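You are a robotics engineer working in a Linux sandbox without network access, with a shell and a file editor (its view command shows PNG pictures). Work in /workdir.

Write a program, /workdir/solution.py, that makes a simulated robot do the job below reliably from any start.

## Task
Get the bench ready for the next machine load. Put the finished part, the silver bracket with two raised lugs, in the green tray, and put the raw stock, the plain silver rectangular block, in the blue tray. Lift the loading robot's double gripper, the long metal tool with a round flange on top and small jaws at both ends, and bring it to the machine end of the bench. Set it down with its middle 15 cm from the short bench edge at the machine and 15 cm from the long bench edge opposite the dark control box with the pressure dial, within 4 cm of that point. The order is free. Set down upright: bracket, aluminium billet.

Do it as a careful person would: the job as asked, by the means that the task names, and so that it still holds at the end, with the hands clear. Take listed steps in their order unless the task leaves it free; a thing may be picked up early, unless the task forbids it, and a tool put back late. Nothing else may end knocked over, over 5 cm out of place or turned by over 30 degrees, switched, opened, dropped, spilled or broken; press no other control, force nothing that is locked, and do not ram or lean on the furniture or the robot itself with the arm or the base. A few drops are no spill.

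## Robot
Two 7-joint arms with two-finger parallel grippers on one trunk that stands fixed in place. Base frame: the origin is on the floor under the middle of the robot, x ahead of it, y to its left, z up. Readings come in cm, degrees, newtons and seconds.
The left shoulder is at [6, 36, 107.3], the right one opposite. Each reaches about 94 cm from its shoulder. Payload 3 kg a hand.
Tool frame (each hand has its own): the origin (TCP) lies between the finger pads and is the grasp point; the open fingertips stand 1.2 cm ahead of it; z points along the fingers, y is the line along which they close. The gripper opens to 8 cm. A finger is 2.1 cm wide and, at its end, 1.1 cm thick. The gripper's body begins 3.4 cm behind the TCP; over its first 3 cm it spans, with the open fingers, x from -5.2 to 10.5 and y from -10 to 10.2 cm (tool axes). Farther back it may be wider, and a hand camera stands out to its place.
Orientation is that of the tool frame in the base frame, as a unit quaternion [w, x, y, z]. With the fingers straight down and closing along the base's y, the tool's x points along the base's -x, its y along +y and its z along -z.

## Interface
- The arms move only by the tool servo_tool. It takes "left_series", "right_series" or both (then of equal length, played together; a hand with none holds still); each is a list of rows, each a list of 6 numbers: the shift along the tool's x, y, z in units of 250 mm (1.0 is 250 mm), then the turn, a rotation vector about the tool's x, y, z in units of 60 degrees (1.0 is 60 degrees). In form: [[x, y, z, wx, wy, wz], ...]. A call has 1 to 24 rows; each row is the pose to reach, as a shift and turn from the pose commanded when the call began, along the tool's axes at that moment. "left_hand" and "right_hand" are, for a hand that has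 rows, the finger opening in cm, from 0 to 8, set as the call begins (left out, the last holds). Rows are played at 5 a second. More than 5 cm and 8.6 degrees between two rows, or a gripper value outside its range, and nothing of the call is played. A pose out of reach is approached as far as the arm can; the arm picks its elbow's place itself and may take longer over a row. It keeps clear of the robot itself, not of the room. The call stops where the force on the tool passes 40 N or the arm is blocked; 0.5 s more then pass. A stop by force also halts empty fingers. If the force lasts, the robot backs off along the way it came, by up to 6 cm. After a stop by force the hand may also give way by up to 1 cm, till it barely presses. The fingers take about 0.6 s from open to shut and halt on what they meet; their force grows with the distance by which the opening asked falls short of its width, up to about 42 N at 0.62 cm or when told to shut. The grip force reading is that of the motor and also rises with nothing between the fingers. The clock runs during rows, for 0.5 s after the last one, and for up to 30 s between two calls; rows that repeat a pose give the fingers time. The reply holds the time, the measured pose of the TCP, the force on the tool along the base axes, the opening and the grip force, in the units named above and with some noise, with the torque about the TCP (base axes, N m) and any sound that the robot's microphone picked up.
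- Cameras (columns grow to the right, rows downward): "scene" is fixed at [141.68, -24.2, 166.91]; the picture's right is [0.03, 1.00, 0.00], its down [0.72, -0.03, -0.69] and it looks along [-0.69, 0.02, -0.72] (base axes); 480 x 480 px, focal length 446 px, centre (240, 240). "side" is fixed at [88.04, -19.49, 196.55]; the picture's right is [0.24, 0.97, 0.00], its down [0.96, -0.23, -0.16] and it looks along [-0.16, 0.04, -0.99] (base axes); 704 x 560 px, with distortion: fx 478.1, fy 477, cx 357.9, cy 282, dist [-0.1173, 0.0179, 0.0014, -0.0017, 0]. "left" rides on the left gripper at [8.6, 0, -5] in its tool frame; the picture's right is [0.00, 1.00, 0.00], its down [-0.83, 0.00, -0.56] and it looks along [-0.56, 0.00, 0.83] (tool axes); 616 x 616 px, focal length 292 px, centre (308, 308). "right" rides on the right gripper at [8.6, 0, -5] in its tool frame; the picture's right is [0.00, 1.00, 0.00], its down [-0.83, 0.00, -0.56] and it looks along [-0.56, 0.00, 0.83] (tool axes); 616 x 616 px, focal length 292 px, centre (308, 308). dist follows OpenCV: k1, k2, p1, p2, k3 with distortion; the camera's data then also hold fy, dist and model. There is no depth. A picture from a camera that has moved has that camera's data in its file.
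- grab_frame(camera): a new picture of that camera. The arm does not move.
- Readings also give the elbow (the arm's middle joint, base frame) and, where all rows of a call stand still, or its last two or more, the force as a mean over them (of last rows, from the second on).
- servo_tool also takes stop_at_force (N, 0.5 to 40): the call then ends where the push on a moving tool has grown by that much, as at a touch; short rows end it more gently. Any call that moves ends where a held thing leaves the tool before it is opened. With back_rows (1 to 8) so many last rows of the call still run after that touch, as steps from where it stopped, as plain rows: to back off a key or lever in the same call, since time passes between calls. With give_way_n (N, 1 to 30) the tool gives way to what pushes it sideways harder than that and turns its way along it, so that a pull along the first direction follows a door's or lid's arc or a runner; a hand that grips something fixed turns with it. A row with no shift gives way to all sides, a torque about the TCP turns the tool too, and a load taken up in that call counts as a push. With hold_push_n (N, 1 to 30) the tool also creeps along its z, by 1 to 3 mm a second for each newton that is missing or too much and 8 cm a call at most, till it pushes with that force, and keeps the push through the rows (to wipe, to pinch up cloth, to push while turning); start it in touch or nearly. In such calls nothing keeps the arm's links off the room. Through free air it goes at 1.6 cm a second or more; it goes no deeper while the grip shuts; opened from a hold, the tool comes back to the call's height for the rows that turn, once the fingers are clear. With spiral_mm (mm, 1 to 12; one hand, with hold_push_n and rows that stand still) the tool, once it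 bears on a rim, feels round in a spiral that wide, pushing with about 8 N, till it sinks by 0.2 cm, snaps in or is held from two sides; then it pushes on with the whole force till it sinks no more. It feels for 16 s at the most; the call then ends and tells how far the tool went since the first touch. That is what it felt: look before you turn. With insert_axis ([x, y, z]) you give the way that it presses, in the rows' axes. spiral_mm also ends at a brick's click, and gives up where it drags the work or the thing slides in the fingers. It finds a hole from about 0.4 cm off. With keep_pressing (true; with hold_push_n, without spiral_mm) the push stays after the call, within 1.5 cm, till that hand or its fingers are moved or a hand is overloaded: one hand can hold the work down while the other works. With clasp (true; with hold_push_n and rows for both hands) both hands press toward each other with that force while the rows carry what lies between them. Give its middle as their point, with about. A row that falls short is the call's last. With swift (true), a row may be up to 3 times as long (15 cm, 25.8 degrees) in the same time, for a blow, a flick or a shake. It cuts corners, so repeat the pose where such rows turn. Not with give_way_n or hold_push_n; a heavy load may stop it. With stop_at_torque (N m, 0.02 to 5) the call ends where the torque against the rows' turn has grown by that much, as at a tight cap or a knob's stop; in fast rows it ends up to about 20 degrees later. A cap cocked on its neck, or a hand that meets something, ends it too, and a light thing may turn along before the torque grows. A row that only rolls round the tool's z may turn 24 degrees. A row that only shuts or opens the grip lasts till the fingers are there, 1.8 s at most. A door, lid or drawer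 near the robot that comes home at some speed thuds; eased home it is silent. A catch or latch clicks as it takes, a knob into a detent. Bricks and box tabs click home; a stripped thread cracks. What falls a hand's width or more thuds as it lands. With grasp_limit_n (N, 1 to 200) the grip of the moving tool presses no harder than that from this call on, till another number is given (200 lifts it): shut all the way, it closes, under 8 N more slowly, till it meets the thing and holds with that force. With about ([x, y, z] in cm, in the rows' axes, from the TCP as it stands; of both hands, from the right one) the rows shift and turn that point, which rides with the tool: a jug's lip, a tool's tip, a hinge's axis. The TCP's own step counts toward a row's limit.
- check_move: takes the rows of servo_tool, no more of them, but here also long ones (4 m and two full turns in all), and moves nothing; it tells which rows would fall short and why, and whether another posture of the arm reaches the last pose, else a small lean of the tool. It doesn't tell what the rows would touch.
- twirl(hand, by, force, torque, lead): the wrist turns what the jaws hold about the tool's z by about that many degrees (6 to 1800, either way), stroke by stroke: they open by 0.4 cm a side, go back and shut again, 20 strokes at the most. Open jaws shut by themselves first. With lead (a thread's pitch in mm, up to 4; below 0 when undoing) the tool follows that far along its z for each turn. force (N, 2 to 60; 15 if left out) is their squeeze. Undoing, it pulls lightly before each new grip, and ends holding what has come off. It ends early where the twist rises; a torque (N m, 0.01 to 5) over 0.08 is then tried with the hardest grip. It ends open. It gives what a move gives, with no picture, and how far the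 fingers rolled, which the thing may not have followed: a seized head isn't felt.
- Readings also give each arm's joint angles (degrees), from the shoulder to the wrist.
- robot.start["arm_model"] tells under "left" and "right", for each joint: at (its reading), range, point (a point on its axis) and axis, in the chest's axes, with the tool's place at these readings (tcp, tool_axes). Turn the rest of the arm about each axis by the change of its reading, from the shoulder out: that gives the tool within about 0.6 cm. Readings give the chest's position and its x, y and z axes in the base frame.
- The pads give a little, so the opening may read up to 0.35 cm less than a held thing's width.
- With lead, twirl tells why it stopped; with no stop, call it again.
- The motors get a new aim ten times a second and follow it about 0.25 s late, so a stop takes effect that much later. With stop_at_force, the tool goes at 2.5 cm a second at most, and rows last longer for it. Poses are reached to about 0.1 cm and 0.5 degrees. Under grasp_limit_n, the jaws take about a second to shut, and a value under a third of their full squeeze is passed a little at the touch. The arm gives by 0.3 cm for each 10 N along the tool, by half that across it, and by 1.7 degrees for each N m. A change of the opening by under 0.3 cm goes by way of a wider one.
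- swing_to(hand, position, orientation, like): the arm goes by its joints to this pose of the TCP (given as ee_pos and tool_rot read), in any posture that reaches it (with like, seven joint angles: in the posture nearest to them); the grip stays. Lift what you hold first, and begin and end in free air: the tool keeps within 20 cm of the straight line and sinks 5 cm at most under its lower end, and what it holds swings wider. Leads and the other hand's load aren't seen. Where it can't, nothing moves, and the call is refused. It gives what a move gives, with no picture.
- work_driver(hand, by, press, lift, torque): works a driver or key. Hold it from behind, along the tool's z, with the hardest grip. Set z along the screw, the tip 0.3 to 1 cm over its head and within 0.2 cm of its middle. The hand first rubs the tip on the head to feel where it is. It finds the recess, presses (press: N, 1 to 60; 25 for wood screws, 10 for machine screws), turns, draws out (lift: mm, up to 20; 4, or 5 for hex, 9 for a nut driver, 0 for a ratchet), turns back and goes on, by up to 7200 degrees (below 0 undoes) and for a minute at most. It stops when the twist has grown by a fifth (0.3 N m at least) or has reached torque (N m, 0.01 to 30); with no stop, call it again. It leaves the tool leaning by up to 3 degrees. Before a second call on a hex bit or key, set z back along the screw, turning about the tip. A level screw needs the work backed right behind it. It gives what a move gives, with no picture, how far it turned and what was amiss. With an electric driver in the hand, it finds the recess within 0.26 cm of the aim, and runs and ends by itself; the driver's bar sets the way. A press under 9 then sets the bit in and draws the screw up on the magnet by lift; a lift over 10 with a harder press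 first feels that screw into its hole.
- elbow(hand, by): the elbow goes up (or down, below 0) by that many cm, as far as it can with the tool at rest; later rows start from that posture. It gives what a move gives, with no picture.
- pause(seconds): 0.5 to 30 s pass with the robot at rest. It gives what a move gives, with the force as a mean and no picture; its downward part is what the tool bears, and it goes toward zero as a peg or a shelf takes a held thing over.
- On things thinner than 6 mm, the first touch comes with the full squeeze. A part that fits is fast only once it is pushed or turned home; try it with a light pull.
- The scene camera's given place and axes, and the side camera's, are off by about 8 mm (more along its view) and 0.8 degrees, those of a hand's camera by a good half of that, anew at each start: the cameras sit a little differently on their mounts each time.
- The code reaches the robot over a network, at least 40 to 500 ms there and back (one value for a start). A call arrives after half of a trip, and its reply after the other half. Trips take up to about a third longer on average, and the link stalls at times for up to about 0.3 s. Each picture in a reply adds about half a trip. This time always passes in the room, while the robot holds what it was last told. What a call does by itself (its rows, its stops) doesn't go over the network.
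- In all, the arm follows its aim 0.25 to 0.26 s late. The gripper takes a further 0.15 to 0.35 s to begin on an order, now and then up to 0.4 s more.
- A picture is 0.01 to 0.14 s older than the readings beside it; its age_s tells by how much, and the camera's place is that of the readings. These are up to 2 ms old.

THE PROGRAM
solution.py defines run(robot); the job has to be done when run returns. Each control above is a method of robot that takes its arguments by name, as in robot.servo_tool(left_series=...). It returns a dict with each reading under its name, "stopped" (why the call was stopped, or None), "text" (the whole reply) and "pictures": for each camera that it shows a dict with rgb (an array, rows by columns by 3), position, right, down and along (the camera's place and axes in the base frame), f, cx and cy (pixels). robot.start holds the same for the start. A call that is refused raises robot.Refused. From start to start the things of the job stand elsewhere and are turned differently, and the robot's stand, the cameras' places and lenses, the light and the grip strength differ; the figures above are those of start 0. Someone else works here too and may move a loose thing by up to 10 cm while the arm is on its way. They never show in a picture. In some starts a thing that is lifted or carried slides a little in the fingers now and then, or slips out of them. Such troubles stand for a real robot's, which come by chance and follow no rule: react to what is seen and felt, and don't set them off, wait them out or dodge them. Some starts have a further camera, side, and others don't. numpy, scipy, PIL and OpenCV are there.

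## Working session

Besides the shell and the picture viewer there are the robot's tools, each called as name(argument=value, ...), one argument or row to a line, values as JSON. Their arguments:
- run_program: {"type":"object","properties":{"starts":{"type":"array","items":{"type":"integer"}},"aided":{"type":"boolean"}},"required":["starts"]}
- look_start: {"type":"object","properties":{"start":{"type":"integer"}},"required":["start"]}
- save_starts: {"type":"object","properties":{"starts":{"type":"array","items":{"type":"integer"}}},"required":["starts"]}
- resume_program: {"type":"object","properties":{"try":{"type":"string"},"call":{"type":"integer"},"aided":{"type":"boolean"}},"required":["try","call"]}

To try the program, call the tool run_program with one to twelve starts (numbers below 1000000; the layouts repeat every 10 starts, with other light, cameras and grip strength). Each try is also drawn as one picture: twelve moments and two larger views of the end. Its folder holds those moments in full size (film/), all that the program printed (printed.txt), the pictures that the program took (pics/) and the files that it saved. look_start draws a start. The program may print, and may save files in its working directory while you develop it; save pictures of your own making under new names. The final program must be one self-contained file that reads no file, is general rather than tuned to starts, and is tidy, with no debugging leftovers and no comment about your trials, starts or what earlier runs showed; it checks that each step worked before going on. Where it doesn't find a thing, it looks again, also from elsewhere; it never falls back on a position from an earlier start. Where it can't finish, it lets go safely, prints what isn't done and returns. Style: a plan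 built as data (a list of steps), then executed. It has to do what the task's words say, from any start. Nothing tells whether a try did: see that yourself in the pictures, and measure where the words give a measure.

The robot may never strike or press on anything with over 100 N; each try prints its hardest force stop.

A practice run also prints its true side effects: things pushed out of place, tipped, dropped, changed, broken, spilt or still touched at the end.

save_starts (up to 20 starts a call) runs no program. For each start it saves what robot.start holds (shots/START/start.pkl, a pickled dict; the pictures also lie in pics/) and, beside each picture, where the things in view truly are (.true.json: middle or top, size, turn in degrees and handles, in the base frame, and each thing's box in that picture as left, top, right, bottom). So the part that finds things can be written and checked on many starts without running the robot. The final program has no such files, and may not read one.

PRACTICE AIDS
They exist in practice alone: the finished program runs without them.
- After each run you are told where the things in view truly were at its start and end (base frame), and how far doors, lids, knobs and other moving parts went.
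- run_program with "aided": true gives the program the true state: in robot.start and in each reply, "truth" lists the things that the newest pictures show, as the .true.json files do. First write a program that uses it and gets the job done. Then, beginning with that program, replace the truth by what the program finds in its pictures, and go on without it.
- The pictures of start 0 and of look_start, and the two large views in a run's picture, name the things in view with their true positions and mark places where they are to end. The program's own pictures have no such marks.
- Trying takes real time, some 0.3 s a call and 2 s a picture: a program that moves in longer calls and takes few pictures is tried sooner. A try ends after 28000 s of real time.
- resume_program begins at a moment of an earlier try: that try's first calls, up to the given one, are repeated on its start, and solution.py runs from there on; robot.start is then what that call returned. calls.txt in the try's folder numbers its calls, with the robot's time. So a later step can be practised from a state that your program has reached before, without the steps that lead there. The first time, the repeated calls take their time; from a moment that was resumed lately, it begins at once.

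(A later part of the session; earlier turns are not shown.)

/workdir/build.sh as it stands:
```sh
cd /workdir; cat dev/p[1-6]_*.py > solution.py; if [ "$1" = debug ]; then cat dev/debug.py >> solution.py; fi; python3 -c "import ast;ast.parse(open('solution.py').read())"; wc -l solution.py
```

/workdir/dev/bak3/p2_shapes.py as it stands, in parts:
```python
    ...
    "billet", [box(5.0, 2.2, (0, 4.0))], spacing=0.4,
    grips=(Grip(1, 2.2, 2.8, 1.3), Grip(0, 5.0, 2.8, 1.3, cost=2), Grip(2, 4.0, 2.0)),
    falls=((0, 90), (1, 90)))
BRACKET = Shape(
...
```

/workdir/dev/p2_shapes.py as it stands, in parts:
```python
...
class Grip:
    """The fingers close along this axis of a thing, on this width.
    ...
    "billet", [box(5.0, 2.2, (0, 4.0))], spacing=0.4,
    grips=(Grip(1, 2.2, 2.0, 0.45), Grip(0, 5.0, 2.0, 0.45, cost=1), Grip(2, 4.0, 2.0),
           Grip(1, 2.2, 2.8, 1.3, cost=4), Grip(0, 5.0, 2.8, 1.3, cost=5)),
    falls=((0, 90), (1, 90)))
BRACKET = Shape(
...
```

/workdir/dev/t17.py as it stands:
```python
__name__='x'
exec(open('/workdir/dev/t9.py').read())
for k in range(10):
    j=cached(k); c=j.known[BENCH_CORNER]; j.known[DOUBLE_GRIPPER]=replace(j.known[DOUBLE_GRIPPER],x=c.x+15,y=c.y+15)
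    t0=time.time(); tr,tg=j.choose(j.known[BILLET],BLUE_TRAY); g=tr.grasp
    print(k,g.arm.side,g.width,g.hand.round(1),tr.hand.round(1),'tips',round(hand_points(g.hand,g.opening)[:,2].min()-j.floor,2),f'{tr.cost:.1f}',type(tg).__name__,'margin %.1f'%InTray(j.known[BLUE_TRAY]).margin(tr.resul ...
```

```bash
cd /workdir; cat dev/p3_vision.py
```

```text
# ---------------------------------------------------------------- pictures

WRIST = box(9, 9, (-27, -12))


def hand_solids(gap):
    """The hand in its tool frame: body, mounting block and camera, then the fingers."""
    half = gap / 2
    return [box(4.8, 20.4, (-8, -3.4)), box((-5.2, -2.4), 4, (-8, -3.4)),
            box((6.8, 10.5), 4.4, (-8, -3.8))] + [
        box(width, (side * (half + inner), side * (half + outer)), span) for side in (-1, 1)
        for width, inner, outer, span in ((2.1, 0, 1.1, (-0.4, 1.2)), (2.4, 0.2, 1.9, (-1.8, -0.4)),
                                          (2.8, 0.8, 2.6, (-3.4, -1.8)))]


class View:
    """One picture, with its edges and the correction of its camera's mount."""

    BINS = 12

    def __init__(self, picture, mount, hidden=()):
        self.rgb, self.mount = np.asarray(picture["rgb"]), mount
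        self.given_axes = np.array([picture["right"], picture["down"], picture["along"]]).T
        self.given_eye = np.array(picture["position"], float)
        self.focus = np.array([picture["f"], picture.get("fy", picture["f"])])
        self.centre = np.array([picture["cx"], picture["cy"]]) - 0.5
        if np.any(picture.get("dist")):
            lens = np.vstack([np.c_[np.diag(self.focus), self.centre], UP])
            self.rgb = cv2.undistort(self.rgb, lens, np.array(picture["dist"], float))
        blocked = np.zeros(self.rgb.shape[:2], np.uint8)
        for points in hidden:
            cv2.fillConvexPoly(blocked, self.outline(points), 1)
        blocked = cv2.dilate(blocked, np.ones((3, 3)), iterations=14 * bool(len(hidden)))
        self.clear = np.pad(blocked[2:-2, 2:-2] == 0, 2)

    @property
    def eye(self):
        return self.given_eye + self.given_axes @ self.mount[:3]

    def project(self, points):
        x, y, z = np.radians(self.mount[3:])
        local = (points - self.eye) @ (self.given_axes @ [[1, -z, y], [z, 1, -x], [-y, x, 1]])
        return local[..., :2] / np.maximum(local[..., 2:], 0.3) * self.focus + self.centre

    def outline(self, points):
        return cv2.convexHull(np.round(self.project(points)).astype(np.int32))

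    def pixel(self, points):
        """Row and column of each point; those out of view fall on the picture's border."""
        uv = np.clip(self.project(points) + 0.5, 0, np.array(self.clear.shape[::-1]) - 1).astype(int)
        return uv[..., 1], uv[..., 0]

    def normals(self, points, tangents):
        along = unit(self.project(points + 0.1 * tangents) - self.project(points))
        return along[..., ::-1] * (1, -1)

    def pixel_size(self, point):
        return np.linalg.norm(point - self.eye) / self.focus[0]

    def edges_of(self, pose):
        """The edge points of a thing's model that this view should show, in the thing's frame."""
        shape = pose.shape
        shown = shape.showing(pose.to_own(self.eye)) & self.clear[self.pixel(pose.to_base(shape.points))]
        points = shape.points[shown]
        return points, self.normals(pose.to_base(points), shape.tangents[shown] @ pose.axes.T)

    @cached_property
    def tints(self):
        """What kind of surface each pixel shows."""
        hue, saturation, value = cv2.split(cv2.cvtColor(cv2.blur(self.rgb, (3, 3)), cv2.COLOR_RGB2HSV))
        vivid, grey = (saturation > 75) & (value > 30), (saturation < 60) & (value > 75)
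        green, blue = vivid & (hue > 45) & (hue < 88), vivid & (hue > 98) & (hue < 125)
        edges = np.zeros(grey.shape, np.uint8)
        edges[tuple(self.edgels[0].T[::-1])] = 255
        smooth = cv2.blur(edges, (9, 9)) < 15
        edgy = (cv2.blur(edges, (21, 21)) > 10) & (cv2.blur(grey * np.uint8(255), (21, 21)) > 60)
        return {"green": green, "blue": blue, "saturation": saturation, "edgy": edgy,
                "bare": smooth & grey, "plain": smooth & grey | green | blue}

    @cached_property
    def slopes(self):
        """The brightness gradient at sharp edges; that of soft shadows is left out."""
        light = np.log(cv2.cvtColor(self.rgb, cv2.COLOR_RGB2GRAY).astype(np.float32) + 40)
        fine, broad = (np.dstack([cv2.Sobel(cv2.GaussianBlur(light, (0, 0), blur), -1, *order) / 8
                                  for order in ((1, 0), (0, 1))]) for blur in (0.8, 3.5))
        normal, size = unit(fine), np.linalg.norm(fine, axis=2)
        sharp = np.clip(size - np.maximum((broad * normal).sum(2), 0), 0, None)
        noise = max(np.percentile(size[self.clear], 20), 0.0013)
        return (normal * (sharp * self.clear / noise)[..., None]).astype(np.float32)

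    def cross_sections(self, points, normals, reach):
        """How strong an edge that runs the model's way is, at steps across each model edge."""
        steps = np.arange(-reach, reach + 0.1, 0.5)
        along = normals[:, ::-1] * (1, -1)
        uv = self.project(points)[:, None] + normals[:, None] * steps[:, None]
        slopes = np.mean([cv2.remap(self.slopes, (uv + shift * along[:, None]).astype(np.float32),
                                    None, cv2.INTER_LINEAR) for shift in (-1.5, 0, 1.5)], 0)
        across, aslant = (abs((slopes * way[:, None]).sum(2)) for way in (normals, along))
        strength = np.clip(across - 1.5 * aslant, 0, None)
        peak = (strength[:, 1:-1] >= strength[:, :-2]) & (strength[:, 1:-1] > strength[:, 2:])
        return steps[1:-1], strength[:, 1:-1] * peak

    @cached_property
    def edgels(self):
        size = np.linalg.norm(self.slopes, axis=2)
        steep = cv2.split((self.slopes * 30).clip(-20000, 20000).astype(np.int16))
        ridges = cv2.Canny(*steep, 90, 180, L2gradient=True) > 0
        rows, columns = np.nonzero(ridges & (size > 0.15 * cv2.dilate(size, np.ones((11, 11)))))
        return np.c_[columns, rows], self.slopes[rows, columns]

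    def bin_of(self, normals):
        return np.round(heading(np.moveaxis(normals, -1, 0)) * self.BINS / 180).astype(int) % self.BINS

    def nearness(self, floor):
        """Per edge direction: how much nearer each pixel is to an edge than its surroundings."""
        if not hasattr(self, "_nearness"):
            spread = 0.3 * self.focus[0] / max(1.1 * (self.eye[2] - floor), 12)
            uv, normals = self.edgels
            layers = []
            for k in range(self.BINS):
                u, v = uv[abs(wrap(heading(normals.T) - k * 180 / self.BINS, 180)) < 15].astype(int).T
                empty = np.ones(self.clear.shape, np.uint8)
                empty[v, u] = 0
                near = np.exp(-0.5 * (cv2.distanceTransform(empty, cv2.DIST_L2, 3).clip(0, 40) / spread) ** 2)
                layers.append((near - cv2.blur(near, (int(10 * spread) | 1,) * 2)) * self.clear)
            self._nearness = np.array(layers, np.float16)
        return self._nearness


# ---------------------------------------------------------------- fitting models to pictures

def pull(pose, view, reach):
    """Model points, the edge pixels near them and the normals along which they should meet."""
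    points, normals = view.edges_of(pose)
    if len(points) < 8:
        return points[:0], normals[:0], normals[:0]
    steps, strength = view.cross_sections(pose.to_base(points), normals, reach)
    offsets = steps[(strength * np.exp(-1.5 * (steps / reach) ** 2)).argmax(1)]
    targets = view.project(pose.to_base(points)) + normals * offsets[:, None]
    good = strength.max(1) > 4
    return points[good], targets[good], normals[good]


def align(sightings, reaches, mounts=()):
    """Fit each (pose, views) to the edges; given the cameras' mounts, fit them and the floor too."""
    shared = 6 * len(mounts) + 1 if len(mounts) else 0
    freedom = 5 if all(pose.leaning for pose, _ in sightings) else 3
    pairs = [(k, view) for k, (_, views) in enumerate(sightings) for view in views]

    def apply(values):
        for k, mount in enumerate(mounts):
            mount[:] = values[1 + 6 * k:7 + 6 * k]
        return [pose.nudged(*shift, floor=values[0] if shared else 0.0)
                for (pose, _), shift in zip(sightings, values[shared:].reshape(-1, freedom))]

    def residuals(values):
        poses = apply(values)
        errors = np.concatenate([((view.project(poses[k].to_base(points)) - targets) * normals).sum(1)
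                                 for (k, view), (points, targets, normals) in zip(pairs, pulls)])
        damped = np.sign(errors) * reach / 3 * np.sqrt(np.log1p((errors * 3 / reach) ** 2))
        return np.concatenate([damped, MOUNT_STIFFNESS * values[1:shared], 0.1 * values])

    values = np.concatenate([np.zeros(min(shared, 1)), *mounts, np.zeros(freedom * len(sightings))])
    for reach in reaches:
        poses = apply(values)
        pulls = [pull(poses[k], view, reach) for k, view in pairs]
        values = least_squares(residuals, values, max_nfev=4).x
    return apply(values)


def fitted(pose, views, slack=0.6):
    """The pose moved onto the edges that lie within so many cm of it, with its agreement."""
    first = min(slack / min(view.pixel_size(pose.origin) for view in views), 16)
    pose, = align([(pose, views)], [reach for reach in (first, first / 1.7) if reach > 6] + [5, 3])
    return replace(pose, score=agreement(pose, views))


def agreement(pose, views):
    """How far the model's edges lie on edges in the pictures, and explain the edges there."""
    shape = pose.shape
    found, expected, explained, present = 0.0, 0.1 * len(shape.points), 0.0, 1.0
    for view in views:
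        points, normals = view.edges_of(pose)
        if len(points) < 8:
            continue
        points, size = pose.to_base(points), view.pixel_size(pose.origin)
        weight, slack = min(0.12 / size, 1.0) ** 2, 0.8 + 0.08 / size
        steps, strength = view.cross_sections(points, normals, slack + 1)
        found += weight * sureness(strength[:, abs(steps) <= slack].max(1), 4).sum()
        expected += weight * len(points)
        area, drawn = np.zeros((2,) + view.clear.shape, np.uint8)
        cv2.fillConvexPoly(area, view.outline(pose.to_base(shape.points)), 1)
        along = normals[:, ::-1] * (1, -1) * shape.spacing / size / 2
        strokes = view.project(points)[:, None] + np.stack([along, -along], 1)
        cv2.polylines(drawn, np.round(strokes).astype(np.int32), False, 1, int(2 * slack))
        (columns, rows), slopes = view.edgels[0].T, np.linalg.norm(view.edgels[1], axis=1)
        within = cv2.dilate(area, np.ones((7, 7)))[rows, columns] * sureness(slopes, 12) * size
        explained += weight * within @ drawn[rows, columns]
        present += weight * within.sum()
    return found / expected * (1.0 if shape.outline_only else np.sqrt(explained / present))


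def sureness(strength, half):
    return strength ** 2 / (strength ** 2 + half ** 2)


def alike(a, b, distance, angle):
    return (a.stance == b.stance and np.linalg.norm(a.xy - b.xy) < distance
            and abs(wrap(a.yaw - b.yaw, 180)) < angle)


def best_few(poses, count, distance, angle):
    """The best-scoring poses that differ from each other."""
    kept = []
    for pose in sorted(poses, key=lambda pose: -pose.score):
        if len(kept) < count and not any(alike(pose, other, distance, angle) for other in kept):
            kept.append(pose)
    return kept


def tint_map(views, tint, points):
    """The tint of each point as a mean over the views that show it, and their number."""
    looks = [(view.tints[tint][at] * view.clear[at], view.clear[at])
             for view in views for at in [view.pixel(points)]]
    tinted, seen = np.sum(looks, 0, dtype=np.float32)
    return tinted / np.maximum(seen, 1), seen


def workspace(cell, height):
    return grid(*(np.arange(*span, cell) for span in WORKSPACE), height)


def bench_height(views):
    """Roughly the bench's height: the level at which the views agree on the coloured things."""
    def accord(height):
        votes = np.array([np.prod(tint_map(views, tint, workspace(1.0, height)), 0)
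                          for tint in ("green", "blue")])
        return (votes * (votes - 1)).sum() / (votes.sum() + 1)
    return max(np.arange(65.0, 105.0), key=accord) - 1.5


def find_tray(shape, views, floor):
    """The most deeply coloured tray-sized patch of the tray's hue with none of that around it."""
    points, offsets = workspace(0.5, floor + TRAY[1, 2]), grid(*[np.arange(-16, 16.1, 0.5)] * 2)
    tinted, seen = tint_map(views, shape.colour, points)
    depth = cv2.blur(tint_map(views, "saturation", points)[0] ** 2 * tinted, (41, 41))
    evidence = np.where(seen > 0, 2 * tinted - 1, 0)
    candidates = []
    for yaw in range(0, 180, 6):
        beyond = (abs(offsets @ turn(2, yaw)) - TRAY[1])[..., :2].max(-1)
        inside, around = beyond < 0, (beyond > 0.6) & (beyond < 2.2)
        score = (cv2.filter2D(evidence, -1, inside / inside.sum(), borderType=cv2.BORDER_CONSTANT)
                 - cv2.filter2D(tinted ** 4, -1, 2 * around / around.sum()))
        at = np.unravel_index((score * depth).argmax(), score.shape)
        candidates.append((score[at] * depth[at], Pose(shape, *points[at][:2], yaw, floor, score=score[at])))
    _, best = max(candidates, key=lambda candidate: candidate[0])
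    return best if best.score > 0.3 else None


def find_corner(views, floor, inside):
    """The bench's corner at the machine end, found outward from a point on the bench."""
    def border(start, along, span, outward):
        steps = np.arange(0, 70, 0.25)
        points = start + steps[:, None, None] * outward + np.arange(*span, 2)[:, None] * along
        support, seen = np.zeros((2,) + points.shape[:2])
        for view in views:
            at = view.pixel(points)
            support += view.nearness(floor)[(view.bin_of(view.normals(points, along)), *at)]
            seen += view.clear[at]
        line = support.sum(1) / (seen.sum(1) + 0.5 * points.shape[1])
        bare = tint_map(views, "bare", points)[0].mean(1)
        scores = [line[k] * bare[k - 16:k - 4].mean() - 0.5 * line[max(k - 40, 0):k - 4].max()
                  for k in range(16, len(steps))]
        return max(scores), start + steps[16 + np.argmax(scores)] * outward

    start = np.array([*inside, floor])
    long_score, on_edge, yaw = max(
        ((*border(start, turn(2, yaw)[:, 1], (-10, 60), -turn(2, yaw)[:, 0]), yaw)
         for yaw in np.arange(-12.0, 12.1)), key=lambda trial: trial[0])
    axes = turn(2, yaw)
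    short_score, corner = border(on_edge, axes[:, 0], (1, 40), -axes[:, 1])
    score = min(long_score, short_score)
    return Pose(BENCH_CORNER, *corner[:2], yaw, floor, score=score) if score > 0.1 else None


def search(shape, views, tiles, attitudes):
    """The best pose of a metal thing for each attitude and yaw in each tile (x, y, floor)."""
    step = 0.6 if shape is DOUBLE_GRIPPER else 0.4
    shifts = grid(*[np.arange(step - TILE, TILE, 2 * step) / 2] * 2)
    candidates = []
    for tile, (stance, roll, pitch) in itertools.product(np.array(tiles), attitudes):
        nearest = sorted((view for view in views if view.clear[view.pixel(tile)]),
                         key=lambda view: view.pixel_size(tile))[:3]
        period = 180 if stance == 0 or shape is BILLET else 360
        for yaw in range(0, period, 6 if shape is DOUBLE_GRIPPER else 12):
            pose = Pose(shape, *tile[:2], yaw, tile[2], stance, roll, pitch)
            total, count = np.zeros(shifts.shape[:2]), 0.2 * len(shape.points)
            for view in nearest:
                points, normals = view.edges_of(pose)
                at = view.pixel(pose.to_base(points) + shifts[:, :, None])
                near = view.nearness(tile[2])[(view.bin_of(normals), *at)].sum(-1, dtype=float)
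                total += (near + cv2.dilate(near, np.ones((3, 3)))) / 2
                count += len(points)
            x, y, _ = shifts.reshape(-1, 3)[total.argmax()]
            candidates.append(replace(pose.nudged(x, y), score=total.max() / count))
    return candidates


def loneliness(pose, views):
    """1 for a thing with a plain floor all around it, less amid other things."""
    hull = pose.shape.hull @ pose.shape.stances[pose.stance].T
    radii = np.ptp(hull, axis=0) / 2 + 3.0
    ring = np.array([turn(2, angle)[:, 0] * radii for angle in range(0, 360, 10)])
    plain, _ = tint_map(views, "plain", ring @ turn(2, pose.yaw).T + (*pose.xy, pose.floor))
    return 0.4 + 0.6 * (plain > 0.3).mean()


def colourful(pose, views):
    """How much of a thing's place shows the colour of a tray."""
    points = pose.to_base(0.6 * pose.shape.points + 0.4 * pose.shape.points.mean(0))
    return sum(tint_map(views, tray.colour, points)[0].mean() for tray in TRAYS)


def fallen_from(before, pose):
    """Tell a plain block's top by how far it has rolled from where it stood."""
    if before.stance:
        toward_top = before.axes[:2, 2]
    else:
        across = before.axes[:2, 2 - pose.stance]
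        rolled = across @ (pose.xy - before.xy)
        toward_top = across * rolled * (1 if abs(rolled) < 2.4 * (3.1, 4.5)[pose.stance - 1] else -1)
    return pose.nudged(yaw=180 * (pose.axes[:2, 2] @ toward_top < 0))


def busy_tiles(views, floor, least):
    """Middles of the tiles in which most views show so many cm² of something grey with edges."""
    points = workspace(1.0, floor + 2)
    busy, seen = tint_map(views, "edgy", points)
    marks = points[(busy > 0.6) & (seen >= min(2, len(views)))][:, :2]
    tiles, counts = np.unique(np.round(marks / TILE) * TILE, axis=0, return_counts=True)
    return tiles[counts >= least]
```

```bash
cd /workdir; export OMP_NUM_THREADS=1 OPENBLAS_NUM_THREADS=1
python3 - <<'E'
import sys; sys.path.insert(0,'dev'); from ed import *
sub('p2','''    grips=(Grip(1, 2.2, 2.0, 0.45), Grip(0, 5.0, 2.0, 0.45, cost=1), Grip(2, 4.0, 2.0),
           Grip(1, 2.2, 2.8, 1.3, cost=4), Grip(0, 5.0, 2.8, 1.3, cost=5)),
''','''    grips=(Grip(1, 2.2, 2.8, 1.3), Grip(0, 5.0, 2.8, 1.3, cost=2), Grip(2, 4.0, 2.0)),
''')
E
python3 dev/t17.py; diff dev/bak2/p2_shapes.py dev/p2_shapes.py && echo same
```

```text
0 right 5.0 [ 68.8  15.9  87.8 -34.  -25. ] [ 88.6 -52.7  88.3 -34.  -25. ] tips 1.23 5.4 InTray margin 4.7 1.0s
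1 right 2.2 [ 58.1  -2.7  87.7 -46.  -12. ] [ 84.8 -52.3  88.1 -46.  -12. ] tips 1.29 0.9 InTray margin 5.2 1.2s
2 right 2.2 [ 53.4  -7.7  87.8  -9.  -25. ] [ 89.6 -46.5  88.4 -24.  -25. ] tips 1.15 2.0 InTray margin 3.7 0.8s
3 right 2.2 [ 75.7  -3.7  87.8 -16.  -25. ] [ 91.  -42.   88.4  -1.  -25. ] tips 1.09 2.2 InTray margin 3.7 0.5s
4 right 2.2 [ 68.4 -23.1  87.7 -17.  -12. ] [ 85.2 -54.4  88.3 -17.  -12. ] tips 1.1 1.0 InTray margin 4.7 0.5s
5 right 2.2 [ 51.4 -12.8  87.7 -50.  -12. ] [ 86.3 -44.   88.2 -50.  -12. ] tips 1.15 1.3 InTray margin 3.7 0.8s
6 right 2.2 [ 66.4  23.   87.9 175.   30. ] [ 87.3 -49.7  88.4 175.   30. ] tips 1.12 3.8 InTray margin 5.8 0.6s
7 right 2.2 [ 66.3   7.9  87.9 174.   36. ] [ 94.2 -41.7  88.2 174.   36. ] tips 1.38 4.5 InTray margin 3.4 0.9s
8 right 2.2 [ 52.7  17.8  87.9 192.   36. ] [ 94.7 -48.7  88.3 177.   36. ] tips 1.32 10.8 InTray margin 1.2 0.7s
9 right 2.2 [ 70.9 -16.6  87.9  98.   30. ] [ 91.4 -51.8  88.4 158.   30. ] tips 1.17 4.1 InTray margin 3.1 0.7s
same
```

```bash
cd /workdir; sh build.sh; awk 'length>110' solution.py | wc -l; grep -n "open(\|pickle\|truth\|debug\|start [0-9]" solution.py; python3 -m pyflakes solution.py 2>&1 | head; mkdir -p dev/bak4; cp dev/p[1-6]_*.py dev/bak4/; cp solution.py dev/solution_run021.py; cat tab.py | head -60
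```

```text
1396 solution.py
0
python3.13: No module named pyflakes
import pickle,json,glob,sys,numpy as np
def truth(i):
    T={}
    for f in glob.glob(f'shots/{i}/pics/*.true.json'):
        for t in json.load(open(f))['things']: T[t['name']]=t
    return T
if __name__=='__main__':
  for i in range(int(sys.argv[1]),int(sys.argv[2])):
    s=pickle.load(open(f'shots/{i}/start.pkl','rb')); T=truth(i)
    print(i,'L',s['left_ee_pos'],s['left_tool_rot'],'R',s['right_ee_pos'],s['right_tool_rot'],'chest',s['chest position'],list(s['pictures']), 'f',s['pictures']['left']['f'],s['pictures']['right']['f'])
    for n in ('clamped bracket','aluminium billet','double gripper','out tray','tray','loading bench top'):
        t=T.get(n)
        print('    ',n,t and (t.get('centre',t.get('top')),t['size'],t['yaw']))
```

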